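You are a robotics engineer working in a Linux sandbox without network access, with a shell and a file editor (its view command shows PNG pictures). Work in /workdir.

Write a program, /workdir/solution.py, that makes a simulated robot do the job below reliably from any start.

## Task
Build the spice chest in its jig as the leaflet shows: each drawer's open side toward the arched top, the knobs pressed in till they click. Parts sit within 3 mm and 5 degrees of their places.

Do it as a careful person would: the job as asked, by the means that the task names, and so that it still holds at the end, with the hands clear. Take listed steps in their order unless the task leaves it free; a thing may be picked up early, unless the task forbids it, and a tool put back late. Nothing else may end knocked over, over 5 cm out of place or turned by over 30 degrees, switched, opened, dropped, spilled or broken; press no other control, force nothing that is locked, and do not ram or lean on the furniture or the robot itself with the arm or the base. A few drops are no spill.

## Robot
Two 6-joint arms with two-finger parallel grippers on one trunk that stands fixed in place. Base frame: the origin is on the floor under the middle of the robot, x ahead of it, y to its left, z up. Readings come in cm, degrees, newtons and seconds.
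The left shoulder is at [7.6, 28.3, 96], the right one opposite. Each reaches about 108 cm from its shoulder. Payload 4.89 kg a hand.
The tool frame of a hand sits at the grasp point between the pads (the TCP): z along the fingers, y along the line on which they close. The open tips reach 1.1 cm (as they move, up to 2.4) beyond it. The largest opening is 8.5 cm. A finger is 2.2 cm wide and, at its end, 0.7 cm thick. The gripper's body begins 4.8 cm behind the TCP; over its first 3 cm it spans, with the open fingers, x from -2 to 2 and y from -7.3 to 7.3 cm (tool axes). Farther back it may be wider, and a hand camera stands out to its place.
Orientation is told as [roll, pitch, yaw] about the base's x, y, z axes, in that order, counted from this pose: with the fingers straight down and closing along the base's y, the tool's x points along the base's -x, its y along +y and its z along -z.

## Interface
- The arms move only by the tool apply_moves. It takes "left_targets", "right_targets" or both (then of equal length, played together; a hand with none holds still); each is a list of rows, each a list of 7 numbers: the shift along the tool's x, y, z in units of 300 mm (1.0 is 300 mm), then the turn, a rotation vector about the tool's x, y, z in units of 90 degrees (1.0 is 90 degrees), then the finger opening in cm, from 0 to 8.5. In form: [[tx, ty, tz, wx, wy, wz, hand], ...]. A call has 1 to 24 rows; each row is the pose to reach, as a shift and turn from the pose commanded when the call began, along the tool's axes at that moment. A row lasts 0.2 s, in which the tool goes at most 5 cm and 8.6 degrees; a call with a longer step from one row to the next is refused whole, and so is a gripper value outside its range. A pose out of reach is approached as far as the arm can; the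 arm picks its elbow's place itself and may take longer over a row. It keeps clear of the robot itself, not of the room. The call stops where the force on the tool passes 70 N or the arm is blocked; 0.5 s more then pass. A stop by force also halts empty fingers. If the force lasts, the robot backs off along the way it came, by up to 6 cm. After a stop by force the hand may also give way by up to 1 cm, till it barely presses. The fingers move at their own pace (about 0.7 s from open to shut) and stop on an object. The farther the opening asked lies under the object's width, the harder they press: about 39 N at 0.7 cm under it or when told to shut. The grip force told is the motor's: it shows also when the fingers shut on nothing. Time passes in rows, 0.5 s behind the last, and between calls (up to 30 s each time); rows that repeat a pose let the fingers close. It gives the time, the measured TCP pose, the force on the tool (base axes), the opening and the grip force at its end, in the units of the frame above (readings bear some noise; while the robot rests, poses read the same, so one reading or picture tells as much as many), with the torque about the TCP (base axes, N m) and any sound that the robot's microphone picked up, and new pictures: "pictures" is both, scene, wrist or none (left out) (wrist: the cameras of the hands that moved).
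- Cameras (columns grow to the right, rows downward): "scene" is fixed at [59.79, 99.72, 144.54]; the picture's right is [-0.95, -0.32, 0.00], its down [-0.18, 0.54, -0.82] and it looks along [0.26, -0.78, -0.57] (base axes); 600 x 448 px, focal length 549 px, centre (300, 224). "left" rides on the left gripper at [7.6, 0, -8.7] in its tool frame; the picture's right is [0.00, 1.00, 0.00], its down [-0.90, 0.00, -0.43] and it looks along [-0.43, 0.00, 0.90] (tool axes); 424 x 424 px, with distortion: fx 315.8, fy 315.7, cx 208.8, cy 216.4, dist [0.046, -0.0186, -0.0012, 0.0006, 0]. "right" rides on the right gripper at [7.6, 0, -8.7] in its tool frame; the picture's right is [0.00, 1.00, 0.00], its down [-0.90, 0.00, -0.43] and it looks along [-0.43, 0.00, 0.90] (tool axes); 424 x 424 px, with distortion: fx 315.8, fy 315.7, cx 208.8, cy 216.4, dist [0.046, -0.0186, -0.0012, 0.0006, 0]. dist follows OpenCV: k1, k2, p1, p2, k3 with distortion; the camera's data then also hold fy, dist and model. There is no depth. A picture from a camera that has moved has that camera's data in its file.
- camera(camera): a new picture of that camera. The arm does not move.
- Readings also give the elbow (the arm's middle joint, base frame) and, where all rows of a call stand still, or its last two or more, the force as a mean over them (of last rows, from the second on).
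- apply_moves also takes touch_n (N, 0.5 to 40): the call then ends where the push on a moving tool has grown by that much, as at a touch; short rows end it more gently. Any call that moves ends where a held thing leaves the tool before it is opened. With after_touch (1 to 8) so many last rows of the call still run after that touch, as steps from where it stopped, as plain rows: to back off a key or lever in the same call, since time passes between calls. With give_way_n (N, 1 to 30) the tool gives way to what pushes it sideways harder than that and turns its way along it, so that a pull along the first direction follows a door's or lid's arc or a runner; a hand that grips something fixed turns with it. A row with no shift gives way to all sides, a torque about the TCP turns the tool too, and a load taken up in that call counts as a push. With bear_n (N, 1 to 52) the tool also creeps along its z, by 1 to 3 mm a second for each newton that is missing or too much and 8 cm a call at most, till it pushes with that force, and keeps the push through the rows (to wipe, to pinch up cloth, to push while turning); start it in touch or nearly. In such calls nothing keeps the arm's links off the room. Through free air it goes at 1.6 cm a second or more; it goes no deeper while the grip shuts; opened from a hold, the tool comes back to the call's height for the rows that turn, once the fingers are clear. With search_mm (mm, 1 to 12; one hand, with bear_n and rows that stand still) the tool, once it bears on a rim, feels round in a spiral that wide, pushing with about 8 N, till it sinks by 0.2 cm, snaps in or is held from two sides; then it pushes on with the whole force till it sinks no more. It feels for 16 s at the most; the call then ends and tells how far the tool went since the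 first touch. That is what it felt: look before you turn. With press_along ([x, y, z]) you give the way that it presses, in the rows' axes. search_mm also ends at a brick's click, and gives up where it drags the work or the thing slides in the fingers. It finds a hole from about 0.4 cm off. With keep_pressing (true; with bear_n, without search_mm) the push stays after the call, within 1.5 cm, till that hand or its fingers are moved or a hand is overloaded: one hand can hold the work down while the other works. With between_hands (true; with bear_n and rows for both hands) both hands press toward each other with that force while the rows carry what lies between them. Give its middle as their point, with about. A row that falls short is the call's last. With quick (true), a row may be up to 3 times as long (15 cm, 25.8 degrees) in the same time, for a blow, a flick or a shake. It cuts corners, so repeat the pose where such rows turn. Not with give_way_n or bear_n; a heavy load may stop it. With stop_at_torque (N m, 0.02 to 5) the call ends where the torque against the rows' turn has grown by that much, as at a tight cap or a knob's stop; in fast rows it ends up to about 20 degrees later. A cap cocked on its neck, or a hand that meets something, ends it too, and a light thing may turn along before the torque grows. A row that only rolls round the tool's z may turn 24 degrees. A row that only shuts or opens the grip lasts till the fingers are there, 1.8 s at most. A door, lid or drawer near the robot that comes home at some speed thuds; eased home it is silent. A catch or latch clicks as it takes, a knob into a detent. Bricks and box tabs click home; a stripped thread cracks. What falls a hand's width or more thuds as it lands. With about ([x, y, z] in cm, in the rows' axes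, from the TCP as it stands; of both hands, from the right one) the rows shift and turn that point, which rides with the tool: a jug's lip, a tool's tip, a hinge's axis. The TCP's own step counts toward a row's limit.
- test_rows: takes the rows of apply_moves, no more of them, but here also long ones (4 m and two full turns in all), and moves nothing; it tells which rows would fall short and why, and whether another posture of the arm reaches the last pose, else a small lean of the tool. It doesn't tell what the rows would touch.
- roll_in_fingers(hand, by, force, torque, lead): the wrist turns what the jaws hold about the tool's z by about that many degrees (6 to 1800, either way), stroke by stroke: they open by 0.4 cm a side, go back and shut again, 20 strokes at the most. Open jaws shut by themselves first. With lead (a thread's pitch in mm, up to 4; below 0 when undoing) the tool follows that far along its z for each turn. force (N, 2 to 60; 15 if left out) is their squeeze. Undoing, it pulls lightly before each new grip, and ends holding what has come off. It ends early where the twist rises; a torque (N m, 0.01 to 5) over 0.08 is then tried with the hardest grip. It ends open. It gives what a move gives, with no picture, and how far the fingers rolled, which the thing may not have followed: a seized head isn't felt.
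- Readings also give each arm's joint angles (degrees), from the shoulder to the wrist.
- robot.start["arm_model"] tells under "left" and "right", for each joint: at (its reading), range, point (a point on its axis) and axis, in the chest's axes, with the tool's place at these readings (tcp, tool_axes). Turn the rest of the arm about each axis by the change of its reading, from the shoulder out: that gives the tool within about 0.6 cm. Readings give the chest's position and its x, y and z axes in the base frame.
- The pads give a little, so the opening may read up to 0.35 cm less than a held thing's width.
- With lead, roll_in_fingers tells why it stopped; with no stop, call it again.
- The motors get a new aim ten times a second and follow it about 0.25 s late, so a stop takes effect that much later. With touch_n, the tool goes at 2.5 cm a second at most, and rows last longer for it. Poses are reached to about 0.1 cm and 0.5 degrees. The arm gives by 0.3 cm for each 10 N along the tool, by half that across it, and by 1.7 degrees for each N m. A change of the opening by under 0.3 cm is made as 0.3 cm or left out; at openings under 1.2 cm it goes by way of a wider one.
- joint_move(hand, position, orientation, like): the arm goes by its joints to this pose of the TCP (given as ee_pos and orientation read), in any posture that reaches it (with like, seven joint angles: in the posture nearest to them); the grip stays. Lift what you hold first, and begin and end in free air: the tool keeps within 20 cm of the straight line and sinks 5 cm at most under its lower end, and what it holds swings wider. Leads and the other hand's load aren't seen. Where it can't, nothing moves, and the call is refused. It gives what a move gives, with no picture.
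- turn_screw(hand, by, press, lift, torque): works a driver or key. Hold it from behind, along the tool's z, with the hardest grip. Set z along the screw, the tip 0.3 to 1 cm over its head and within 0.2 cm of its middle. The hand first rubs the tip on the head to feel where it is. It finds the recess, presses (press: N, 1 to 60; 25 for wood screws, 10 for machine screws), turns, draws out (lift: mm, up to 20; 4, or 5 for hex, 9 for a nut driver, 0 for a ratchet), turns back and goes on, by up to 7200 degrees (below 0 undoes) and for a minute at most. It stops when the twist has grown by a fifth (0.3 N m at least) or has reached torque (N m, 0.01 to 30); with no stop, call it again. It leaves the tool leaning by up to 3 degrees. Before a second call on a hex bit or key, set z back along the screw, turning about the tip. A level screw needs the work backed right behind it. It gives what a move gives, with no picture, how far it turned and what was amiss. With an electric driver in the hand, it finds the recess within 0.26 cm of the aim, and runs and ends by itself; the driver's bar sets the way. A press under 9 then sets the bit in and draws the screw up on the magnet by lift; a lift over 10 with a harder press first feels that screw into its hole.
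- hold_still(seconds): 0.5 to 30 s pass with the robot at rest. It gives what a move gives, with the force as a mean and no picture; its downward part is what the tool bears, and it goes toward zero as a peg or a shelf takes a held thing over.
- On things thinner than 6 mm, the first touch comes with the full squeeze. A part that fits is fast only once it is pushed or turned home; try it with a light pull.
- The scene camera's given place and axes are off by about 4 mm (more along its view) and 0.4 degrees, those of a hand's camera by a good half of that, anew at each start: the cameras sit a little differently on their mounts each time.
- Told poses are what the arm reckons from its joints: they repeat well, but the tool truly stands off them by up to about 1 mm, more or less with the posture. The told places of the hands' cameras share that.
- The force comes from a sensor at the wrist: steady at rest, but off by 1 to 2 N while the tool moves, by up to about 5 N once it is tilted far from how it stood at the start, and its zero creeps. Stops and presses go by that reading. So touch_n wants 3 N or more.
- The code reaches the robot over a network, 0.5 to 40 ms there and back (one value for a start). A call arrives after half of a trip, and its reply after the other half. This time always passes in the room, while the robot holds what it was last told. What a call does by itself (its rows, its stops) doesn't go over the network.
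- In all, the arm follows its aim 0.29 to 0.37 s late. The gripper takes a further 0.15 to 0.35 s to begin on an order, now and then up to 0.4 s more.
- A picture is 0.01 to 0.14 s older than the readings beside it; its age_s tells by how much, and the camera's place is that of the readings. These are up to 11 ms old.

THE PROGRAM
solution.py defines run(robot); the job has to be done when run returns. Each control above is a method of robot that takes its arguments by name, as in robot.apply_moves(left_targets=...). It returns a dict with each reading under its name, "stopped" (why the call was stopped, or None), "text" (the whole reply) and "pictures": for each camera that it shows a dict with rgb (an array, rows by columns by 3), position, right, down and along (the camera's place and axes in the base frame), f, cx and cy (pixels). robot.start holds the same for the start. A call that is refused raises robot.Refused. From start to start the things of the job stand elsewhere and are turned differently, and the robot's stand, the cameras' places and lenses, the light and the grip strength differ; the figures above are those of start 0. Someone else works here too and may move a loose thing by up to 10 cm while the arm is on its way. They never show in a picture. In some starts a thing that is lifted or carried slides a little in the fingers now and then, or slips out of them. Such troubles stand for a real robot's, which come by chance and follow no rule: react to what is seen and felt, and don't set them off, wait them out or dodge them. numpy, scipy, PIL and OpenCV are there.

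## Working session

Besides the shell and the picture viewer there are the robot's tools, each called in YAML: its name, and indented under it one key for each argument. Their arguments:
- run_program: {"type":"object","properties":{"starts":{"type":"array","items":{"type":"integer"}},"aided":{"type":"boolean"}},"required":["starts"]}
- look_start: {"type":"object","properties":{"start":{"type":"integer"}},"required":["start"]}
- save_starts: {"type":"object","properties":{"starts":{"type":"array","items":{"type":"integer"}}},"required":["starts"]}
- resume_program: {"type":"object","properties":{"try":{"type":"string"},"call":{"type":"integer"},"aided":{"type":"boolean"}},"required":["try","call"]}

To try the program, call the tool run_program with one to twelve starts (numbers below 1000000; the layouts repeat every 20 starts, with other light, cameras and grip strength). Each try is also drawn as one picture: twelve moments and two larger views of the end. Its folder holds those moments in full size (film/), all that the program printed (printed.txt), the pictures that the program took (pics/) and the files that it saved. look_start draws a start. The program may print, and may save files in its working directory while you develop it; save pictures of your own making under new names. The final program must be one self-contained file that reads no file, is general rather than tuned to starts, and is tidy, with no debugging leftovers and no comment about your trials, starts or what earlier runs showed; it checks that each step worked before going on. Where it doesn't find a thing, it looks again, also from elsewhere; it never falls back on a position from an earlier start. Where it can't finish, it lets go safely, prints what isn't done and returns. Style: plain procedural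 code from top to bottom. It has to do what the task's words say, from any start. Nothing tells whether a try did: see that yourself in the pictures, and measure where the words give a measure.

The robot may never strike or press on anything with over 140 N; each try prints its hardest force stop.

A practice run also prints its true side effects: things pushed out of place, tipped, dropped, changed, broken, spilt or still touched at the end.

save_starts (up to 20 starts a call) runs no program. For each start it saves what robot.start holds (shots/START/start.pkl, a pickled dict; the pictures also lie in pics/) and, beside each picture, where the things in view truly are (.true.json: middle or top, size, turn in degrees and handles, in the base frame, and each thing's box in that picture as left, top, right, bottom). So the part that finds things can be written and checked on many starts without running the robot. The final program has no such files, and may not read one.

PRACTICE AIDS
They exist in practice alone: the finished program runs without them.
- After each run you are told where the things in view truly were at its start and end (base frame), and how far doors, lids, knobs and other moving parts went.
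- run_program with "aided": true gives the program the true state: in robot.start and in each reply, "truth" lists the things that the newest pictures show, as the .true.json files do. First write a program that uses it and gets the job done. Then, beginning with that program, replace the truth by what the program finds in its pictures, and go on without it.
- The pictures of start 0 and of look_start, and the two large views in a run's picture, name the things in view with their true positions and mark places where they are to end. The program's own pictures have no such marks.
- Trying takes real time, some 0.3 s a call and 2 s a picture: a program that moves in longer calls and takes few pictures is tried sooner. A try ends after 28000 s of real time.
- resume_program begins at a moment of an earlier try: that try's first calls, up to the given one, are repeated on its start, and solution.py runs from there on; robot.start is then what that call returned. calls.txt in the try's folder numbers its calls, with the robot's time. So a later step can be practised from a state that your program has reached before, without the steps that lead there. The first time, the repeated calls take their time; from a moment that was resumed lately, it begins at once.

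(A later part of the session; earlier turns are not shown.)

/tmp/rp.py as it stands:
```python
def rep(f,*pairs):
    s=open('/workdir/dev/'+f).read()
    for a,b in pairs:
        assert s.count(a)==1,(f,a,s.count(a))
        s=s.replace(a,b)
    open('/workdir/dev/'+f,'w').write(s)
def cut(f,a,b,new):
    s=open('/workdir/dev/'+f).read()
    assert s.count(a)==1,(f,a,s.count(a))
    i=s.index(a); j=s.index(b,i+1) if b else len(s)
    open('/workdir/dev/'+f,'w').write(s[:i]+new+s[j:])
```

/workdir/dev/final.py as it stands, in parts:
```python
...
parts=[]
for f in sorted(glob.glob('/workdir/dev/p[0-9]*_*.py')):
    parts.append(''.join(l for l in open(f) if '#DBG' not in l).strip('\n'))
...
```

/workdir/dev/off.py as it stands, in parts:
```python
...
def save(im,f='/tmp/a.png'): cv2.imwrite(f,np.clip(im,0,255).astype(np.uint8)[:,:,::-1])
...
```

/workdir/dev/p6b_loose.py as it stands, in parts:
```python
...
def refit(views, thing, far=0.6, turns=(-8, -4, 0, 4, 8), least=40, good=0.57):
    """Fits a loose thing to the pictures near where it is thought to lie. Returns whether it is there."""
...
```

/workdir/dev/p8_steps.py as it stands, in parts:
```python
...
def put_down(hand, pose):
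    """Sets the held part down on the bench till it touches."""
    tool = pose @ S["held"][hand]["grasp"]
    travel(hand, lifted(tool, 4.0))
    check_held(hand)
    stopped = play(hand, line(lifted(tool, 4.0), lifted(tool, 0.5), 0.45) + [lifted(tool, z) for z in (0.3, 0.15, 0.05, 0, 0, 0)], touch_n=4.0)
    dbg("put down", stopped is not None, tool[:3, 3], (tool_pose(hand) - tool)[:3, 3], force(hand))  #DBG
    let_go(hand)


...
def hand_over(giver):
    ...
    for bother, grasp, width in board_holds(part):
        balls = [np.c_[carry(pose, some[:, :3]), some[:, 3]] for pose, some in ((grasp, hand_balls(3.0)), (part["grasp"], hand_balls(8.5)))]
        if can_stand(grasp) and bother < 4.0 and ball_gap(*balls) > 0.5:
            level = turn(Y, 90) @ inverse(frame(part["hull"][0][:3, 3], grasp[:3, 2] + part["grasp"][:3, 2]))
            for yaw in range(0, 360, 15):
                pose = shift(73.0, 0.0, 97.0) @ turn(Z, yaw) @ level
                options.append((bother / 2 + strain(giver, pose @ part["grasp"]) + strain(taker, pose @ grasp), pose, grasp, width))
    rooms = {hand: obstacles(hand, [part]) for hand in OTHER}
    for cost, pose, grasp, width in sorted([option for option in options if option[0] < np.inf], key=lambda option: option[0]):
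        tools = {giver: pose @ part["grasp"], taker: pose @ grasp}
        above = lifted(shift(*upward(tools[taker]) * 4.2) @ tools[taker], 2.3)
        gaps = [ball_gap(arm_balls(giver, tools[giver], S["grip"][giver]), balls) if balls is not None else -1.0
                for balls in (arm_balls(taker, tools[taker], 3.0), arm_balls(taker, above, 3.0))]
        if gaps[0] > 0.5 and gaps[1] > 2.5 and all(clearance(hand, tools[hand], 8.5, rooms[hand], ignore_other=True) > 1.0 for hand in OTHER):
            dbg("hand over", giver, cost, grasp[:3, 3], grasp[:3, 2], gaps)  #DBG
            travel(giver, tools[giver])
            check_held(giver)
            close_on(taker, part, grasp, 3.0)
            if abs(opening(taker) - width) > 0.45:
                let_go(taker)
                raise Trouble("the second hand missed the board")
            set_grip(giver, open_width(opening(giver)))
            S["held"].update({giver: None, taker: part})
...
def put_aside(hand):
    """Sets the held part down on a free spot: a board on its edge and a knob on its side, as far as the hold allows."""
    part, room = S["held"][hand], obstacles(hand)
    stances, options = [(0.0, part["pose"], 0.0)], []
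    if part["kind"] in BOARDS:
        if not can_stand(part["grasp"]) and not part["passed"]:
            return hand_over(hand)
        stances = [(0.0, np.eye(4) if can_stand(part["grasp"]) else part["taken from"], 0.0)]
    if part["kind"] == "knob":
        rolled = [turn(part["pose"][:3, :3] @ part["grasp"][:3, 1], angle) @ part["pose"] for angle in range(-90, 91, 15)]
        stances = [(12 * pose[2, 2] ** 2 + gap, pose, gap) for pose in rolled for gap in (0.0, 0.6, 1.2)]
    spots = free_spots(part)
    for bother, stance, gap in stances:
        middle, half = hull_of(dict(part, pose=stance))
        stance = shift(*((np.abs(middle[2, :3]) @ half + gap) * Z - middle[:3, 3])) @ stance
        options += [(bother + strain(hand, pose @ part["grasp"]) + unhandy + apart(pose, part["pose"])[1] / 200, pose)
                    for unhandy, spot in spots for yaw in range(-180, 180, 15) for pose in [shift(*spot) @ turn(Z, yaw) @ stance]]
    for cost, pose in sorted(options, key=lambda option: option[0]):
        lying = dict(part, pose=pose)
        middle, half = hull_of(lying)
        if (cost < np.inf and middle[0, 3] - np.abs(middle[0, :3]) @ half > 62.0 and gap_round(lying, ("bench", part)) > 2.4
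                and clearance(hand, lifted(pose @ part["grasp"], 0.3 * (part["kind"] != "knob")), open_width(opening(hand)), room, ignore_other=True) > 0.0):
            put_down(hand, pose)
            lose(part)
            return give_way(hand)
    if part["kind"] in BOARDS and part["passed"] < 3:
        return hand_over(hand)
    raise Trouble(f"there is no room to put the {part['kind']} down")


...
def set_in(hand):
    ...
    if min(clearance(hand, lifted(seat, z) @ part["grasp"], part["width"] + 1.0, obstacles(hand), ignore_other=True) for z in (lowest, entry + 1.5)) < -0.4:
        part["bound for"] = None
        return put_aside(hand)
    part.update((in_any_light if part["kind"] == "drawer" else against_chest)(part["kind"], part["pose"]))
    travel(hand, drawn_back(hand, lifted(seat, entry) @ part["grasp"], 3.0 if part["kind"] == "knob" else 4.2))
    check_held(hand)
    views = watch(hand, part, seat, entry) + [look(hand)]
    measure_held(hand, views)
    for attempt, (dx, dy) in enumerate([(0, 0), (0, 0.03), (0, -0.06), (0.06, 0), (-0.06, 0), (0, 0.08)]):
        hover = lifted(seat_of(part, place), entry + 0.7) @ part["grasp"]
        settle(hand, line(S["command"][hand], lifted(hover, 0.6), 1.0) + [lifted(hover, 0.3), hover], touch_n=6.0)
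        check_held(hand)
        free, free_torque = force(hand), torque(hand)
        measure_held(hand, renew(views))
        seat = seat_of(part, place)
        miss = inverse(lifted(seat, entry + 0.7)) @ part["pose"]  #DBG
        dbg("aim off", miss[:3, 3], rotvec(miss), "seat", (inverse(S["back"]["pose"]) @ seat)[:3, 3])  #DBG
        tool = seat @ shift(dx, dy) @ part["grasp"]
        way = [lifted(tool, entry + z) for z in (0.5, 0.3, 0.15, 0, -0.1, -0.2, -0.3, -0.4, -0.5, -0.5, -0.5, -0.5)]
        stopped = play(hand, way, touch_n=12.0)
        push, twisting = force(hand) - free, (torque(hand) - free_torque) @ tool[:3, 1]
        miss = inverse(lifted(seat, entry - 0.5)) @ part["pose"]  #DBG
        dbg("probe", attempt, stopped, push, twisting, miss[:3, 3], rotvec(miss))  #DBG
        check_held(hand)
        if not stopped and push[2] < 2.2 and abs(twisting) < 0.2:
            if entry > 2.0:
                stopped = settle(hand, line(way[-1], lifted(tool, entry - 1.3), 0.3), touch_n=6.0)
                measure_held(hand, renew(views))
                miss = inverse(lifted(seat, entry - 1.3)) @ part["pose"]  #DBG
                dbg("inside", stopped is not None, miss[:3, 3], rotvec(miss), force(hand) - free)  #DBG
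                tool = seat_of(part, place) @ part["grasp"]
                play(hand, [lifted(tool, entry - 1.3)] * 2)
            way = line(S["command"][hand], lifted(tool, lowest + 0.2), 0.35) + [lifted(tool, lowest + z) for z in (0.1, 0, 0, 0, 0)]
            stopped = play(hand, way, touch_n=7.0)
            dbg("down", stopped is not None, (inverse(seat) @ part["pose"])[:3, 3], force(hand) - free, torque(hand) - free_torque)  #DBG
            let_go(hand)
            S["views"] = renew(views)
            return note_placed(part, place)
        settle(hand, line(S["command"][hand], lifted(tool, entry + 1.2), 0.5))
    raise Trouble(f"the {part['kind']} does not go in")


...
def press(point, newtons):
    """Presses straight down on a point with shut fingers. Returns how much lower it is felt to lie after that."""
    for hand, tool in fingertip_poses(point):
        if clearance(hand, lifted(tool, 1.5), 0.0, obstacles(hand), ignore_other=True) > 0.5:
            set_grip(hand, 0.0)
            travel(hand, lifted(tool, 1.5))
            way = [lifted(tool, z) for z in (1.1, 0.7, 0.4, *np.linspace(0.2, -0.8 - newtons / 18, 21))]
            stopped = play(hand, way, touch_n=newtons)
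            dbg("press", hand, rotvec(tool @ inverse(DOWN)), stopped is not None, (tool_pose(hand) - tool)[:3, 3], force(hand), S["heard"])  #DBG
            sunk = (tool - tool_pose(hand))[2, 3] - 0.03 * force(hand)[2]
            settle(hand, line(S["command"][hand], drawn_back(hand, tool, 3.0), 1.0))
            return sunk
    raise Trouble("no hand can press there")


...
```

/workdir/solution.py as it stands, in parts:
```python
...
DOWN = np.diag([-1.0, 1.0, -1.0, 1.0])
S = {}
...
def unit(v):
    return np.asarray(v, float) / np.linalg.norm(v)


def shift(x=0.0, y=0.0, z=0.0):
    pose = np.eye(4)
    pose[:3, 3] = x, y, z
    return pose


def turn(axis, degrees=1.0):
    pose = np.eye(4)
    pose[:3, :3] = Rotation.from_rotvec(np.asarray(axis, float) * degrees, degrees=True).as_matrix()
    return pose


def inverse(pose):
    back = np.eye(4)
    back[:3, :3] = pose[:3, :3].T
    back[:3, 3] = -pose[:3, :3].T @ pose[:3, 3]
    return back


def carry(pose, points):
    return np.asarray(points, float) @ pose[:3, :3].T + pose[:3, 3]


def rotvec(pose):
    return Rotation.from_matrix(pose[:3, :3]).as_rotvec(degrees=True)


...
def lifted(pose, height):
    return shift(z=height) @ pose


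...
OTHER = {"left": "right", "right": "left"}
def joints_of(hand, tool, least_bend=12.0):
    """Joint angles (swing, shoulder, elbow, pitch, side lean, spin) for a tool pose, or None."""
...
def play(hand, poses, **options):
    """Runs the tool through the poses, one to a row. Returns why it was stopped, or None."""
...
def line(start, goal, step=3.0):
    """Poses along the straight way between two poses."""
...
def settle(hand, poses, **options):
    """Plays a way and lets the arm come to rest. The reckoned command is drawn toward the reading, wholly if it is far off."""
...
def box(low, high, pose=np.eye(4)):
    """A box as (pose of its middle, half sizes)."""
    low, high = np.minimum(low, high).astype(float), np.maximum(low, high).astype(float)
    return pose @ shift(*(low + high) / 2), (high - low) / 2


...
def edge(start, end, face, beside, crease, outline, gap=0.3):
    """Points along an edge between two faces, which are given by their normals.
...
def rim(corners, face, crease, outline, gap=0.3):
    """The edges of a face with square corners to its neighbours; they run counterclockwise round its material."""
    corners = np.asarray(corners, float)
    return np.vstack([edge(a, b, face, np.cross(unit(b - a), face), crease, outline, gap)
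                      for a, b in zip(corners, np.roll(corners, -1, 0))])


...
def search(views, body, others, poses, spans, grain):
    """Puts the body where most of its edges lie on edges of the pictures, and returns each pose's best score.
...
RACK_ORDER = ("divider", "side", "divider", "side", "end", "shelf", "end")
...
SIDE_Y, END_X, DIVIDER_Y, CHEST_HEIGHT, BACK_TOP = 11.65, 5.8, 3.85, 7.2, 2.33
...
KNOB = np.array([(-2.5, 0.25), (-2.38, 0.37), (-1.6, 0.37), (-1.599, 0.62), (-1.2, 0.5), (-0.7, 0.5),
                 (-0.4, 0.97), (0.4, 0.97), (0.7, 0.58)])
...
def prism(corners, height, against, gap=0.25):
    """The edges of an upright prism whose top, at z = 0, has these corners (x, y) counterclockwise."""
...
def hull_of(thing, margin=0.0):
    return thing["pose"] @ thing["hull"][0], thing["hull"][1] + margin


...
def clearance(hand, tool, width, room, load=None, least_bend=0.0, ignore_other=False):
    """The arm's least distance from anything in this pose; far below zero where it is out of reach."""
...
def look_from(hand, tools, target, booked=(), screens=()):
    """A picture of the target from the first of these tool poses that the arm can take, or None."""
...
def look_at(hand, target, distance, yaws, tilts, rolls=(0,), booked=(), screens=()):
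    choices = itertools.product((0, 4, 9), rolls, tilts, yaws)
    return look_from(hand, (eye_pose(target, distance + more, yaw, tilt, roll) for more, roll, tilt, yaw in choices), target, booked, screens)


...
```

```bash
cd /workdir/dev; cat > /tmp/e.py <<'E'
exec(open('/tmp/rp.py').read())
rep('p8_steps.py',
('''    stopped = play(hand, line(lifted(tool, 4.0), lifted(tool, 0.5), 0.45)''','''    play(hand, line(lifted(tool, 4.0), lifted(tool, 0.5), 0.45)'''),
('''dbg("put down", stopped is not None,''','''dbg("put down", S["reading"]["stopped"] is not None,'''),
('''    for cost, pose, grasp, width in sorted([option''','''    for _, pose, grasp, width in sorted([option'''),
('''dbg("hand over", giver, cost,''','''dbg("hand over", giver,'''),
('''    for attempt, (dx, dy) in enumerate([(0, 0), (0, 0.03), (0, -0.06), (0.06, 0), (-0.06, 0), (0, 0.08)]):''','''    for dx, dy in ((0, 0), (0, 0.03), (0, -0.06), (0.06, 0), (-0.06, 0), (0, 0.08)):'''),
('''dbg("probe", attempt, stopped''','''dbg("probe", (dx, dy), stopped'''),
('''                stopped = settle(hand, line(way[-1], lifted(tool, entry - 1.3), 0.3), touch_n=6.0)''','''                settle(hand, line(way[-1], lifted(tool, entry - 1.3), 0.3), touch_n=6.0)'''),
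('''dbg("inside", stopped is not None,''','''dbg("inside",'''),
('''            stopped = play(hand, way, touch_n=7.0)
            dbg("down", stopped is not None,''','''            play(hand, way, touch_n=7.0)
            dbg("down", S["reading"]["stopped"] is not None,'''),
('''            stopped = play(hand, way, touch_n=newtons)
''','''            play(hand, way, touch_n=newtons)
'''),
('''rotvec(tool @ inverse(DOWN)), stopped is not None,''','''rotvec(tool @ inverse(DOWN)), S["reading"]["stopped"] is not None,'''))
E
python3 /tmp/e.py; python3 final.py; awk 'length>140 {print NR": "$0}' ../solution.py
```

```text
unused globals []
unused in search {'row'}
2205 lines; longest 168 over 140: 25 []
432:     steps = [np.outer(np.arange(-count, count + 1) * grain, unit(span)) for span in spans for count in [round(np.linalg.norm(span) / grain)]]
569:         edges.append(edge((-length, side * half, BEVEL - height), (length, side * half, BEVEL - height), side * Y, -Z, UNUSED, against, 0.35))
574:             edges += [edge((at, side * half, z), (at, side * half, -height / 2), side * Y, -end * X, EITHER, EITHER, 0.35) for side in (1, -1)]
830:     return look_from(hand, (eye_pose(target, distance + more, yaw, tilt, roll) for more, roll, tilt, yaw in choices), target, booked, screens)
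996:             search(views, part, [base] + [other for other in boards if other is not part], poses, (0.75 * far * rack[:3, 0], far * rack[:3, 1]), grain)
1027:         close = [look_at("left", carry(rack, (0, 0, 8)), distance, (axis + turned,), (25, 35), (0, -np.sign(turned) * 15)) for turned in turns]
1053:         return [(1.2, [shift(z=max(KNOB @ (-np.cos(tilt), np.sin(tilt)))) @ turn(Y, np.degrees(tilt)) for tilt in np.radians([90, 74, 0, 180, 115, 142])])]
1071:     chest = [box((-END_X - 0.5, -SIDE_Y - 0.5, 0), (END_X + 0.5, SIDE_Y + 0.5, CHEST_HEIGHT), S["back"]["pose"])] * (len(S["placed"]) >= len(RACK_ORDER))
1135:     return any(np.all(np.abs(carry(inverse(middle), point)) < half + 0.3) for point, (middle, half) in ((a, hull_of(other)), (b, hull_of(thing))))
1166:             poses = [spot @ turn(Z, yaw) @ way for way in ways[:None if kind == "knob" else 1] for yaw in yaws[:1 if kind == "knob" and abs(way[2, 2]) > 0.9 else None]]
1227:     if refit(views, part) and all(part["score"] > thing["score"] + 0.05 for thing in S["things"] if overlap(part, thing) and thing["kind"] == part["kind"]):
1336:     edges = np.vstack([prism(np.array(oblong(-x, x, -y, y, 0))[:, :2], 2 * z, EITHER, 0.35), rim(oblong(-x, x, -y, y, -2 * z)[::-1], -Z, EITHER, EITHER, 0.35)])
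1402:     return (np.degrees(np.arccos(min(1, -tool[2, 2]))) / 40) ** 2 + 3 * np.exp((10 - joints[2]) / 12) + (joints[4] / 55) ** 4 + (joints[5] / 150) ** 4
1433:         tips = [(1.2 * (3 - depth), way @ shift(along * span, 0, reach - depth), 2 * half) for way, span, reach in rims for depth in (3, 2, 1)]
1434:         tips += [(abs(tilt) / 15 + 6 * abs(above), turn(X, face) @ shift(along * length, 0, above - half + 1.1 * abs(np.sin(np.radians(tilt)))), height)
1507:     uprights = {(hand, n): (bother / 2 + 3 * (1 + grasp[2, 2]), None) for hand in OTHER for n, (bother, grasp, _) in enumerate(ways) if grasp[2, 2] < -0.49}
1590:         if tool[2, 2] < -0.45 and joints_of("left", tool, 13.0) is not None and joints_of("left", lifted(seat @ grasp, 10.0), 15.0) is not None and all(
1592:                 for pose, width, space in ((tool, 2.4 + 0.04 * lean, at_rack), (seat @ grasp, 2.2, at_seat), (lifted(seat @ grasp, 10.0), 1.0, room))):
1679:         if gaps[0] > 0.5 and gaps[1] > 2.5 and all(clearance(hand, tools[hand], 8.5, rooms[hand], ignore_other=True) > 1.0 for hand in OTHER):
1716:                 and clearance(hand, lifted(pose @ part["grasp"], 0.3 * (part["kind"] != "knob")), open_width(opening(hand)), room, ignore_other=True) > 0.0):
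1767:         view = look_at(watcher, target, 21.0 if kind == "knob" else 28.0, some, (58, 50, 42) if kind == "knob" else (50, 42, 58), booked=booked, screens=screens)
1788:     if min(clearance(hand, lifted(seat, z) @ part["grasp"], part["width"] + 1.0, obstacles(hand), ignore_other=True) for z in (lowest, entry + 1.5)) < -0.4:
1927:     flat = turn(Rotation.align_vectors(Z, middle[:3, up] * np.sign(middle[2, up]))[0].as_rotvec(degrees=True)) @ shift(*-middle[:3, 3]) @ pose
1933:             moved = [lifted(shift(*spot[:2], ground(spot[None])[0] + half[up]) @ flat, 0.3), shift(*far * way + (far * max(along[2], 0) + 0.3) * Z) @ pose]
1949:                 options.append((min(costs) - np.log(len(costs)) + 0.5 * np.linalg.norm(move) + bother, start, unit(move) * min(np.linalg.norm(move), 10.0)))
```

```bash
cd /workdir/dev; cp ../solution.py /tmp/before.py; cat > /tmp/w.py <<'E'
import glob,ast
# (start of the line, text before which it is broken)
B=[('steps = [np.outer(','for span in spans'),
('edges.append(edge((-length, side * half','side * Y, -Z'),
('edges += [edge((at, side * half, z)','for side in'),
('search(views, part, [base]','(0.75 * far'),
('close = [look_at("left", carry(rack','for turned in'),
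('return [(1.2, [shift(z=max(KNOB','for tilt in'),
('return any(np.all(np.abs(carry(inverse(middle), point))','for point,'),
('poses = [spot @ turn(Z, yaw) @ way','for yaw in'),
('edges = np.vstack([prism(np.array(oblong','rim(oblong'),
('tips = [(1.2 * (3 - depth)','for way, span'),
('tips += [(abs(tilt) / 15','turn(X, face)'),
('uprights = {(hand, n)','for hand in OTHER'),
('view = look_at(watcher, target','booked=booked'),
('moved = [lifted(shift(*spot[:2]','shift(*far * way'),
('options.append((min(costs)','start, unit(move)'),
('return look_from(hand, (eye_pose','target, booked'),
('if refit(views, part) and all(','for thing in S'),
('if gaps[0] > 0.5 and gaps[1]','for hand in OTHER'),
('if min(clearance(hand, lifted(seat, z)','for z in'),
]
for f in glob.glob('p[0-9]*_*.py'):
    s=open(f).read(); out=[]
    for l in s.split('\n'):
        for a,b in B:
            if len(l)>140 and l.strip().startswith(a) and '#DBG' not in l:
                i=l.index(b); st=[]
                for k,c in enumerate(l[:i]):
                    if c in '([{': st.append(k)
                    elif c in ')]}': st.pop()
                l=l[:i].rstrip()+'\n'+' '*(st[-1]+1)+l[i:]; break
        out.append(l)
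    n='\n'.join(out); assert ast.dump(ast.parse(n))==ast.dump(ast.parse(s)); open(f,'w').write(n)
exec(open('/tmp/rp.py').read())
rep('p6b_loose.py',('''    chest = [box((-END_X - 0.5, -SIDE_Y - 0.5, 0), (END_X + 0.5, SIDE_Y + 0.5, CHEST_HEIGHT), S["back"]["pose"])] * (len(S["placed"]) >= len(RACK_ORDER))
''','''    chest = [box((-END_X - 0.5, -SIDE_Y - 0.5, 0), (END_X + 0.5, SIDE_Y + 0.5, CHEST_HEIGHT), S["back"]["pose"])]
    chest *= len(S["placed"]) >= len(RACK_ORDER)
'''))
rep('p7_holds.py',('''    return (np.degrees(np.arccos(min(1, -tool[2, 2]))) / 40) ** 2 + 3 *''','''    tilt = np.degrees(np.arccos(min(1, -tool[2, 2])))
    return (tilt / 40) ** 2 + 3 *'''))
rep('p8_steps.py',('''        if tool[2, 2] < -0.45 and joints_of("left", tool, 13.0) is not None and joints_of("left", lifted(seat @ grasp, 10.0), 15.0) is not None and all(
                clearance("left", pose, width, space, ignore_other=True) > 0.15 - 0.02 * lean
                for pose, width, space in ((tool, 2.4 + 0.04 * lean, at_rack), (seat @ grasp, 2.2, at_seat), (lifted(seat @ grasp, 10.0), 1.0, room))):
''','''        above = lifted(seat @ grasp, 10.0)
        if tool[2, 2] < -0.45 and joints_of("left", tool, 13.0) is not None and joints_of("left", above, 15.0) is not None and all(
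                clearance("left", pose, width, space, ignore_other=True) > 0.15 - 0.02 * lean
                for pose, width, space in ((tool, 2.4 + 0.04 * lean, at_rack), (seat @ grasp, 2.2, at_seat), (above, 1.0, room))):
'''),
('''        middle, half = hull_of(lying)
''','''        middle, half = hull_of(lying)
        tool = lifted(pose @ part["grasp"], 0.3 * (part["kind"] != "knob"))
'''),
('''clearance(hand, lifted(pose @ part["grasp"], 0.3 * (part["kind"] != "knob")), open_width''','''clearance(hand, tool, open_width'''),
('''    flat = turn(Rotation.align_vectors(Z, middle[:3, up] * np.sign(middle[2, up]))[0].as_rotvec(degrees=True)) @ shift(*-middle[:3, 3]) @ pose
''','''    levelling = Rotation.align_vectors(Z, middle[:3, up] * np.sign(middle[2, up]))[0].as_rotvec(degrees=True)
    flat = turn(levelling) @ shift(*-middle[:3, 3]) @ pose
'''))
E
python3 /tmp/w.py; python3 final.py; diff /tmp/before.py ../solution.py | grep '^>' | cut -c1-150 | head -70; cp ../solution.py /workdir/dev/final_a.py
```

```text
unused globals []
unused in search {'row'}
2229 lines; longest 140 over 140: 0 []
>     steps = [np.outer(np.arange(-count, count + 1) * grain, unit(span))
>              for span in spans for count in [round(np.linalg.norm(span) / grain)]]
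>         edges.append(edge((-length, side * half, BEVEL - height), (length, side * half, BEVEL - height),
>                           side * Y, -Z, UNUSED, against, 0.35))
>             edges += [edge((at, side * half, z), (at, side * half, -height / 2), side * Y, -end * X, EITHER, EITHER, 0.35)
>                       for side in (1, -1)]
>     return look_from(hand, (eye_pose(target, distance + more, yaw, tilt, roll) for more, roll, tilt, yaw in choices),
>                      target, booked, screens)
>             search(views, part, [base] + [other for other in boards if other is not part], poses,
>                    (0.75 * far * rack[:3, 0], far * rack[:3, 1]), grain)
>         close = [look_at("left", carry(rack, (0, 0, 8)), distance, (axis + turned,), (25, 35), (0, -np.sign(turned) * 15))
>                  for turned in turns]
>         return [(1.2, [shift(z=max(KNOB @ (-np.cos(tilt), np.sin(tilt)))) @ turn(Y, np.degrees(tilt))
>                        for tilt in np.radians([90, 74, 0, 180, 115, 142])])]
>     chest = [box((-END_X - 0.5, -SIDE_Y - 0.5, 0), (END_X + 0.5, SIDE_Y + 0.5, CHEST_HEIGHT), S["back"]["pose"])]
>     chest *= len(S["placed"]) >= len(RACK_ORDER)
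>     return any(np.all(np.abs(carry(inverse(middle), point)) < half + 0.3)
>                for point, (middle, half) in ((a, hull_of(other)), (b, hull_of(thing))))
>             poses = [spot @ turn(Z, yaw) @ way for way in ways[:None if kind == "knob" else 1]
>                      for yaw in yaws[:1 if kind == "knob" and abs(way[2, 2]) > 0.9 else None]]
>     if refit(views, part) and all(part["score"] > thing["score"] + 0.05
>                                   for thing in S["things"] if overlap(part, thing) and thing["kind"] == part["kind"]):
>     edges = np.vstack([prism(np.array(oblong(-x, x, -y, y, 0))[:, :2], 2 * z, EITHER, 0.35),
>                        rim(oblong(-x, x, -y, y, -2 * z)[::-1], -Z, EITHER, EITHER, 0.35)])
>     tilt = np.degrees(np.arccos(min(1, -tool[2, 2])))
>     return (tilt / 40) ** 2 + 3 * np.exp((10 - joints[2]) / 12) + (joints[4] / 55) ** 4 + (joints[5] / 150) ** 4
>         tips = [(1.2 * (3 - depth), way @ shift(along * span, 0, reach - depth), 2 * half)
>                 for way, span, reach in rims for depth in (3, 2, 1)]
>         tips += [(abs(tilt) / 15 + 6 * abs(above),
>                   turn(X, face) @ shift(along * length, 0, above - half + 1.1 * abs(np.sin(np.radians(tilt)))), height)
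>     uprights = {(hand, n): (bother / 2 + 3 * (1 + grasp[2, 2]), None)
>                 for hand in OTHER for n, (bother, grasp, _) in enumerate(ways) if grasp[2, 2] < -0.49}
>         above = lifted(seat @ grasp, 10.0)
>         if tool[2, 2] < -0.45 and joints_of("left", tool, 13.0) is not None and joints_of("left", above, 15.0) is not None and all(
>                 for pose, width, space in ((tool, 2.4 + 0.04 * lean, at_rack), (seat @ grasp, 2.2, at_seat), (above, 1.0, room))):
>         if gaps[0] > 0.5 and gaps[1] > 2.5 and all(clearance(hand, tools[hand], 8.5, rooms[hand], ignore_other=True) > 1.0
>                                                    for hand in OTHER):
>         tool = lifted(pose @ part["grasp"], 0.3 * (part["kind"] != "knob"))
>                 and clearance(hand, tool, open_width(opening(hand)), room, ignore_other=True) > 0.0):
>         view = look_at(watcher, target, 21.0 if kind == "knob" else 28.0, some, (58, 50, 42) if kind == "knob" else (50, 42, 58),
>                        booked=booked, screens=screens)
>     if min(clearance(hand, lifted(seat, z) @ part["grasp"], part["width"] + 1.0, obstacles(hand), ignore_other=True)
>            for z in (lowest, entry + 1.5)) < -0.4:
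>     levelling = Rotation.align_vectors(Z, middle[:3, up] * np.sign(middle[2, up]))[0].as_rotvec(degrees=True)
>     flat = turn(levelling) @ shift(*-middle[:3, 3]) @ pose
>             moved = [lifted(shift(*spot[:2], ground(spot[None])[0] + half[up]) @ flat, 0.3),
>                      shift(*far * way + (far * max(along[2], 0) + 0.3) * Z) @ pose]
>                 options.append((min(costs) - np.log(len(costs)) + 0.5 * np.linalg.norm(move) + bother,
>                                 start, unit(move) * min(np.linalg.norm(move), 10.0)))
```

run_program:
  starts: [300,301,302,303,304,305]

```text
start 300: the program ran to its end; ended at 1513 s after 693 calls; force stops 0; side effects: none; picture: runs/049_start300/film.png
truly, at the start (base frame, cm): divider middle [76.2, 45.2, 78.4], turned -69.0 degrees; side board middle [79.8, 46.6, 78.7], turned -69.0 degrees; divider middle [83.5, 48.0, 78.4], turned 111.0 degrees; side board middle [87.1, 49.4, 78.7], turned 111.0 degrees; end board middle [90.7, 50.8, 78.4], turned -69.0 degrees; notched shelf board middle [94.4, 52.2, 78.4], turned -69.0 degrees; end board middle [98.0, 53.6, 78.4], turned 111.0 degrees; spice drawer middle [69.7, 2.1, 77.6], turned -48.0 degrees; spice drawer middle [81.7, -9.2, 77.6], turned 122.0 degrees; spice drawer middle [94.8, -32.5, 77.6], turned 13.0 degrees; spice drawer middle [91.3, -8.4, 77.6], turned -106.0 degrees; spice drawer middle [92.3, -18.0, 77.6], turned -168.0 degrees; spice drawer middle [81.7, -24.4, 77.6], turned 4.0 degrees; turned knob middle [98.1, -7.4, 75.0], turned 179.0 degrees; turned knob middle [63.6, 18.9, 75.0], turned 148.0 degrees; turned knob middle [104.2, -7.6, 75.0], turned 173.0 degrees
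truly, at the end (base frame, cm): divider middle [85.0, 12.1, 79.9], turned 0.0 degrees; side board middle [85.0, 4.3, 79.5], turned 0.0 degrees; divider middle [85.0, 19.8, 79.9], turned -180.0 degrees; side board middle [85.0, 27.6, 79.5], turned 180.0 degrees; end board middle [79.2, 15.9, 79.9], turned -90.0 degrees; notched shelf board middle [85.0, 15.9, 79.9], turned -90.0 degrees; end board middle [90.8, 15.9, 79.9], turned 90.0 degrees; spice drawer middle [87.9, 23.6, 79.9], turned -90.0 degrees; spice drawer middle [82.2, 23.6, 79.9], turned -90.0 degrees; spice drawer middle [82.2, 8.2, 79.9], turned -90.0 degrees; spice drawer middle [87.9, 16.0, 79.9], turned -90.0 degrees; spice drawer middle [82.2, 15.9, 79.9], turned -90.0 degrees; spice drawer middle [87.9, 8.3, 79.9], turned -90.0 degrees; turned knob middle [87.9, 8.3, 84.2], turned -164.0 degrees; turned knob middle [82.2, 8.2, 84.2], turned 167.0 degrees; turned knob middle [87.9, 16.0, 84.2], turned 165.0 degrees
The spice chest is built.

start 301: the program ran to its end; ended at 1372 s after 622 calls; force stops 0; side effects: none; picture: runs/049_start301/film.png
truly, at the start (base frame, cm): divider middle [76.4, 34.7, 78.4], turned -74.0 degrees; side board middle [80.2, 35.8, 78.7], turned -74.0 degrees; divider middle [83.9, 36.9, 78.4], turned 106.0 degrees; side board middle [87.7, 38.0, 78.7], turned 106.0 degrees; end board middle [91.4, 39.1, 78.4], turned -74.0 degrees; notched shelf board middle [95.2, 40.2, 78.4], turned -74.0 degrees; end board middle [98.9, 41.3, 78.4], turned 106.0 degrees; spice drawer middle [79.6, -12.5, 77.6], turned -178.0 degrees; spice drawer middle [92.0, -14.9, 77.6], turned -163.0 degrees; spice drawer middle [107.3, -43.5, 77.6],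 turned -180.0 degrees; spice drawer middle [101.4, -26.1, 77.6], turned 177.0 degrees; spice drawer middle [70.5, -40.1, 77.6], turned -158.0 degrees; spice drawer middle [81.2, -47.3, 77.6], turned -173.0 degrees; turned knob middle [90.2, -26.8, 75.0], turned -62.0 degrees; turned knob middle [92.2, -22.9, 75.0], turned -2.0 degrees; turned knob middle [87.7, -37.2, 75.0], turned -95.0 degrees
truly, at the end (base frame, cm): divider middle [85.1, 9.7, 79.9], turned 0.0 degrees; side board middle [85.0, -5.7, 79.5], turned 0.0 degrees; divider middle [85.0, 2.1, 79.9], turned 180.0 degrees; side board middle [85.1, 17.6, 79.5], turned -180.0 degrees; end board middle [79.2, 5.9, 79.9], turned -90.0 degrees; notched shelf board middle [85.0, 5.9, 79.9], turned -90.0 degrees; end board middle [90.9, 5.9, 79.9], turned 90.0 degrees; spice drawer middle [87.9, 13.6, 79.9], turned -90.0 degrees; spice drawer middle [82.2, -1.7, 79.9], turned -90.0 degrees; spice drawer middle [87.9, 5.9, 79.9], turned -91.0 degrees; spice drawer middle [82.2, 13.6, 79.9], turned -90.0 degrees; spice drawer middle [87.9, -1.8, 79.9], turned -90.0 degrees; spice drawer middle [82.2, 5.9, 79.9], turned -90.0 degrees; turned knob middle [87.9, 13.6, 84.2], turned -157.0 degrees; turned knob middle [87.9, -1.8, 84.2], turned -103.0 degrees; turned knob middle [87.9, 5.9, 84.2], turned -151.0 degrees
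The spice chest is built.

start 302: the program ran to its end; ended at 1358 s after 616 calls; force stops 0; side effects: none; picture: runs/049_start302/film.png
truly, at the start (base frame, cm): divider middle [71.1, 31.5, 78.4], turned -63.0 degrees; side board middle [74.6, 33.3, 78.7], turned -63.0 degrees; divider middle [78.0, 35.1, 78.4], turned 117.0 degrees; side board middle [81.5, 36.8, 78.7], turned 117.0 degrees; end board middle [85.0, 38.6, 78.4], turned -63.0 degrees; notched shelf board middle [88.4, 40.4, 78.4], turned -63.0 degrees; end board middle [91.9, 42.2, 78.4], turned 117.0 degrees; spice drawer middle [79.8, -48.6, 77.6], turned 35.0 degrees; spice drawer middle [110.0, -33.1, 77.6], turned -138.0 degrees; spice drawer middle [84.1, -38.0, 77.6], turned -57.0 degrees; spice drawer middle [67.4, -6.2, 77.6], turned 46.0 degrees; spice drawer middle [84.4, -24.6, 77.6], turned -93.0 degrees; spice drawer middle [94.5, -51.1, 77.6], turned -95.0 degrees; turned knob middle [98.8, -29.0, 75.0], turned 29.0 degrees; turned knob middle [87.8, -48.6, 75.0], turned -177.0 degrees; turned knob middle [70.4, -18.2, 75.0], turned 109.0 degrees
truly, at the end (base frame, cm): divider middle [85.0, 4.8, 79.9], turned 0.0 degrees; side board middle [85.1, -10.7, 79.5], turned 0.0 degrees; divider middle [85.0, -2.9, 79.9], turned -180.0 degrees; side board middle [85.1, 12.6, 79.5], turned -180.0 degrees; end board middle [79.2, 0.9, 79.9], turned -90.0 degrees; notched shelf board middle [85.1, 0.9, 79.9], turned -90.0 degrees; end board middle [90.9, 0.9, 79.9], turned 90.0 degrees; spice drawer middle [82.2, -6.8, 79.9], turned -90.0 degrees; spice drawer middle [88.0, 8.7, 79.9], turned -90.0 degrees; spice drawer middle [88.0, -6.8, 79.9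], turned -90.0 degrees; spice drawer middle [82.2, 8.6, 79.9], turned -90.0 degrees; spice drawer middle [82.3, 0.9, 79.9], turned -90.0 degrees; spice drawer middle [88.0, 0.9, 79.9], turned -90.0 degrees; turned knob middle [88.0, -6.8, 84.2], turned -92.0 degrees; turned knob middle [88.0, 8.7, 84.2], turned -117.0 degrees; turned knob middle [82.3, 0.9, 84.2], turned -163.0 degrees
The spice chest is built.

start 303: the program ran to its end; ended at 3070 s after 932 calls; force stops 2, the hardest at 83 N; side effects: none; picture: runs/049_start303/film.png
truly, at the start (base frame, cm): divider middle [71.1, 26.7, 78.4], turned -74.0 degrees; side board middle [74.8, 27.8, 78.7], turned -74.0 degrees; divider middle [78.6, 28.9, 78.4], turned 106.0 degrees; side board middle [82.3, 30.0, 78.7], turned 106.0 degrees; end board middle [86.1, 31.1, 78.4], turned -74.0 degrees; notched shelf board middle [89.8, 32.1, 78.4], turned -74.0 degrees; end board middle [93.6, 33.2, 78.4], turned 106.0 degrees; spice drawer middle [68.0, -42.8, 77.6], turned 46.0 degrees; spice drawer middle [89.4, -20.0, 77.6], turned 82.0 degrees; spice drawer middle [69.6, -8.8, 77.6], turned 19.0 degrees; spice drawer middle [89.7, -48.3, 77.6], turned 86.0 degrees; spice drawer middle [108.7, -26.0, 77.6], turned -122.0 degrees; spice drawer middle [81.9, -47.3, 77.6], turned 85.0 degrees; turned knob middle [92.8, -38.0, 75.0], turned 140.0 degrees; turned knob middle [62.3, -23.7, 75.6], turned 34.0 degrees; turned knob middle [89.5, -32.5, 75.0], turned 149.0 degrees
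truly, at the end (base frame, cm): divider middle [84.7, -2.9, 79.9], turned 2.0 degrees; side board middle [85.0, -10.7, 79.5], turned 0.0 degrees; divider middle [84.4, 4.8, 79.9], turned -178.0 degrees; side board middle [88.0, 21.9, 77.9], turned -165.0 degrees; end board middle [78.1, 0.9, 79.9], turned -85.0 degrees; notched shelf board middle [84.6, 0.9, 79.9], turned -88.0 degrees; end board middle [90.9, 1.0, 79.9], turned 89.0 degrees; spice drawer middle [87.8, -6.7, 79.9], turned -88.0 degrees; spice drawer middle [82.0, -6.8, 79.9], turned -88.0 degrees; spice drawer middle [87.8, 1.0, 79.9], turned -89.0 degrees; spice drawer middle [81.2, 9.1, 79.9], turned -91.0 degrees; spice drawer middle [87.4, 9.3, 79.9], turned -91.0 degrees; spice drawer middle [81.8, 0.9, 79.9], turned -88.0 degrees; turned knob middle [87.4, 9.3, 84.2], turned -136.0 degrees; turned knob middle [82.0, -6.8, 84.2], turned 53.0 degrees; turned knob middle [81.2, 9.1, 84.2], turned -110.0 degrees
The spice chest is not finished: the shelf board is not to be seen.
Not in place: 1 of 2 (side).
Not in place: 1 of 2 (end).
Not in place: 1 of 1 (shelf).

start 304: the program ran to its end; ended at 1384 s after 637 calls; force stops 0; side effects: none; picture: runs/049_start304/film.png
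truly, at the start (base frame, cm): divider middle [73.8, 38.9, 78.4], turned -95.0 degrees; side board middle [77.6, 38.5, 78.7], turned -95.0 degrees; divider middle [81.5, 38.2, 78.4], turned 85.0 degrees; side board middle [85.4, 37.8, 78.7], turned 85.0 degrees; end board middle [89.3, 37.5, 78.4], turned -95.0 degrees; notched shelf board middle [93.2, 37.1, 78.4], turned -95.0 degrees; end board middle [97.1, 36.8, 78.4], turned 85.0 degrees; spice drawer middle [85.6, -19.2, 77.6], turned 122.0 degrees; spice drawer middle [107.5, -33.1, 77.6], turned -119.0 degrees; spice drawer middle [89.3, -29.2, 77.6], turned -140.0 degrees; spice drawer middle [98.9, -22.0, 77.6], turned 177.0 degrees; spice drawer middle [74.6, -38.3, 77.6], turned -142.0 degrees; spice drawer middle [94.9, -42.3, 77.6], turned 55.0 degrees; turned knob middle [96.9, -14.6, 75.0], turned 156.0 degrees; turned knob middle [85.8, -12.2, 74.8], turned 26.0 degrees; turned knob middle [79.8, -15.1, 74.8], turned -26.0 degrees
truly, at the end (base frame, cm): divider middle [85.0, 9.8, 79.9], turned -180.0 degrees; side board middle [85.1, 17.6, 79.5], turned 180.0 degrees; divider middle [85.0, 2.1, 79.9], turned 0.0 degrees; side board middle [85.0, -5.7, 79.5], turned 0.0 degrees; end board middle [79.2, 5.9, 79.9], turned -90.0 degrees; notched shelf board middle [85.0, 5.9, 79.9], turned -90.0 degrees; end board middle [90.8, 5.9, 79.9], turned 90.0 degrees; spice drawer middle [82.1, 5.9, 79.9], turned -90.0 degrees; spice drawer middle [88.0, 13.6, 79.9], turned -91.0 degrees; spice drawer middle [87.9, 5.9, 79.9], turned -90.0 degrees; spice drawer middle [82.3, 13.6, 79.9], turned -90.0 degrees; spice drawer middle [87.8, -1.7, 79.9], turned -90.0 degrees; spice drawer middle [82.2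, -1.8, 79.9], turned -90.0 degrees; turned knob middle [87.8, -1.7, 84.2], turned -117.0 degrees; turned knob middle [88.0, 13.6, 84.2], turned 14.0 degrees; turned knob middle [82.2, -1.8, 84.2], turned -91.0 degrees
The spice chest is built.

start 305: the program ran to its end; ended at 1478 s after 657 calls; force stops 0; side effects: none; picture: runs/049_start305/film.png
truly, at the start (base frame, cm): divider middle [70.5, 38.7, 78.4], turned -72.0 degrees; side board middle [74.2, 39.9, 78.7], turned -72.0 degrees; divider middle [77.9, 41.1, 78.4], turned 108.0 degrees; side board middle [81.6, 42.3, 78.7], turned 108.0 degrees; end board middle [85.3, 43.6, 78.4], turned -72.0 degrees; notched shelf board middle [89.0, 44.8, 78.4], turned -72.0 degrees; end board middle [92.7, 46.0, 78.4], turned 108.0 degrees; spice drawer middle [91.8, -17.3, 77.6], turned -112.0 degrees; spice drawer middle [86.4, -27.2, 77.6], turned 112.0 degrees; spice drawer middle [87.2, -37.0, 77.6], turned -63.0 degrees; spice drawer middle [100.8, -9.1, 77.6], turned 89.0 degrees; spice drawer middle [97.6, -30.2, 77.6], turned -92.0 degrees; spice drawer middle [101.3, -42.9, 77.6], turned -170.0 degrees; turned knob middle [76.7, -42.4, 75.0], turned -27.0 degrees; turned knob middle [70.7, -15.1, 75.0], turned -139.0 degrees; turned knob middle [62.1, -9.0, 75.6], turned -11.0 degrees
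truly, at the end (base frame, cm): divider middle [85.0, 2.0, 79.9], turned 0.0 degrees; side board middle [85.1, -5.7, 79.5], turned 0.0 degrees; divider middle [85.0, 9.7, 79.9], turned -180.0 degrees; side board middle [85.0, 17.6, 79.5], turned -180.0 degrees; end board middle [79.2, 5.9, 79.9], turned -90.0 degrees; notched shelf board middle [85.0, 5.9, 79.9], turned -90.0 degrees; end board middle [90.9, 5.9, 79.9], turned 90.0 degrees; spice drawer middle [87.9, -1.8, 79.9], turned -90.0 degrees; spice drawer middle [82.2, -1.8, 79.9], turned -90.0 degrees; spice drawer middle [82.2, 5.8, 79.9], turned -90.0 degrees; spice drawer middle [87.9, 13.6, 79.9], turned -90.0 degrees; spice drawer middle [87.9, 5.9, 79.9], turned -90.0 degrees; spice drawer middle [82.2, 13.5, 79.9], turned -90.0 degrees; turned knob middle [82.2, -1.8, 84.2], turned -77.0 degrees; turned knob middle [87.9, 13.6, 84.2], turned -173.0 degrees; turned knob middle [87.9, -1.8, 84.2], turned 72.0 degrees
The spice chest is built.
```

```bash
cd /workdir/runs; for d in 049_*; do echo $d $(cat $d/printed.txt); done
```

```text
049_start300 The spice chest is built.
049_start301 The spice chest is built.
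049_start302 The spice chest is built.
049_start303 The spice chest is not finished: the shelf board is not to be seen. Not in place: 1 of 2 (side). Not in place: 1 of 2 (end). Not in place: 1 of 1 (shelf).
049_start304 The spice chest is built.
049_start305 The spice chest is built.
```

View /workdir/runs/049_start303/film.png

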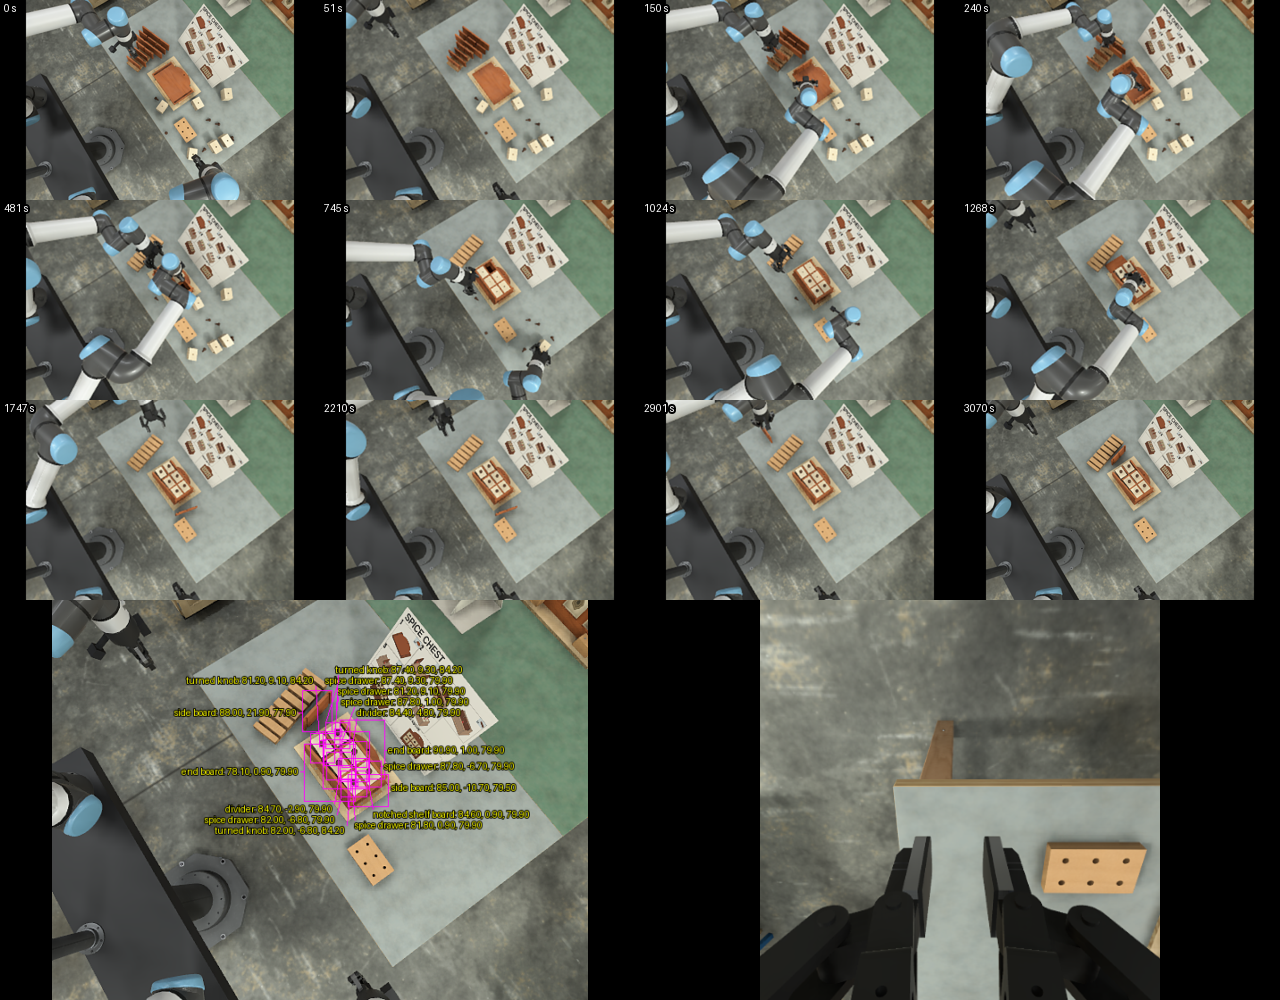

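```bash
cd /workdir/runs/049_start303; ls; ls pics | grep png | wc -l; ls film; grep -c . calls.txt; grep -v "apply_moves$\|camera$" calls.txt | head; ls pics/*.png | sed 's/pics.//;s/.png//' | tr '\n' ' ' | sed 's/_left/L/g;s/_right/R/g'
```

```text
calls.txt
film
film.png
pics
printed.txt
solution.py
318
00_0s.png
01_51s.png
02_150s.png
03_240s.png
04_481s.png
05_745s.png
06_1024s.png
07_1268s.png
08_1747s.png
09_2210s.png
10_2901s.png
11_3070s.png
932
000L 000R 000_scene 002L 005L 008L 011L 013L 016L 018L 022R 025R 027R 030R 034L 037L 041R 044R 046R 049R 053L 063R 064L 067R 068L 074R 075L 079L 088R 089L 091R 092L 097R 098L 104R 105L 108L 116R 117L 119R 120L 124R 125L 130R 131L 136L 145R 146L 148R 149L 152R 153L 159R 160L 165L 172R 173L 175R 176L 179R 180L 186R 187L 190L 198R 199L 201R 202L 206R 207L 212R 213L 218L 227R 228L 230R 231L 234R 235L 241R 242L 244R 249R 257L 258R 260L 261R 265L 266R 271L 272R 275R 280R 286L 287R 289L 290R 294L 295R 300L 301R 304R 306R 309R 318L 319R 321L 322R 326L 327R 332L 333R 336R 339R 347L 348R 350L 351R 354L 355R 360L 361R 364R 368R 375L 376R 378L 379R 382L 383R 389L 390R 393R 396R 408R 410R 412R 414R 417R 425L 426R 428L 429R 432L 433R 438L 439R 443R 445R 448R 454L 455R 457L 458R 463L 464R 472R 474R 477R 483L 484R 486L 487R 493L 494R 501R 503R 506R 514L 515R 517L 518R 523L 524R 531R 533R 536R 547R 549R 552R 560L 561R 563L 564R 570L 571R 580R 582R 585R 596R 598R 601R 611L 612R 614L 615R 620L 621R 631R 633R 635R 637R 640R 642R 645R 656L 657R 659L 660R 665L 666R 673L 677R 681L 686R 690L 694R 698L 700L 702L 704L 708R 711L 714R 717L 720R 723L 725L 728L 731L 734R 741L 745R 748L 755R 769R 771R 774R 776L 779R 782L 786R 789L 792R 795L 797L 799L 801L 804L 806L 808L 810L 812L 814L 817L 819L 821L 823L 825L 827L 830L 832L 834L 836L 838L 840L 842L 845L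 847L 849L 852L 854L 856L 859L 861L 863L 865L 867L 869L 871L 874L 876L 878L 880L 882L 884L 886L 888L 892L 894L 896L 898L 901L 903L 905L 908L 910L 912L 914L 916L 918L 920L 923L 925L 928R 935L 949L 951L 953L 958L 969L 971L 974L 977L 988L 990L 992L 995L 
```

```bash
cd /workdir/runs/049_start303; python3 - <<'E'
from PIL import Image
import glob
ns=['659_left','660_right','665_left','666_right','673_left','677_right','681_left','686_right','690_left','694_right','698_left','700_left','702_left','704_left','708_right']
im=Image.new('RGB',(5*340,3*340))
for k,n in enumerate(ns):
    im.paste(Image.open(f'pics/{n}.png').rotate(180).resize((340,340)),(k%5*340,k//5*340))
im.save('/tmp/a.png')
E
awk '$1>=610 && $1<=680' calls.txt | awk '{printf "%s:%s%s ",$1,$2,substr($4,1,1)}'
```

```text
610:1293.3a 611:1295.8a 612:1301.1a 613:1302.9a 614:1307.0a 615:1307.0c 616:1309.2a 617:1313.3a 618:1315.5a 619:1315.5c 620:1322.2a 621:1323.0a 622:1327.3a 623:1327.3c 624:1331.5a 625:1337.0a 626:1338.2a 627:1338.2c 628:1345.0a 629:1346.3a 630:1350.1a 631:1350.1c 632:1354.0a 633:1359.5a 634:1360.3a 635:1360.3c 636:1367.3a 637:1368.2a 638:1372.6a 639:1372.6c 640:1376.3a 641:1376.3c 642:1381.6a 643:1381.6c 644:1399.8a 645:1399.8c 646:1404.3a 647:1408.9a 648:1409.0c 649:1414.7a 650:1419.5a 651:1419.5c 652:1424.4a 653:1429.4a 654:1429.5c 655:1435.9a 656:1440.3a 657:1440.3c 658:1444.8a 659:1449.2a 660:1449.2c 661:1455.3a 662:1459.9a 663:1459.9c 664:1463.8a 665:1463.8c 666:1469.3a 667:1470.7a 668:1470.7c 669:1490.9a 670:1490.9c 671:1496.4a 672:1500.4a 673:1500.4c 674:1503.2a 675:1505.7a 676:1509.7a 677:1511.5a 678:1516.6a 679:1522.0a 680:1522.1c 
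```

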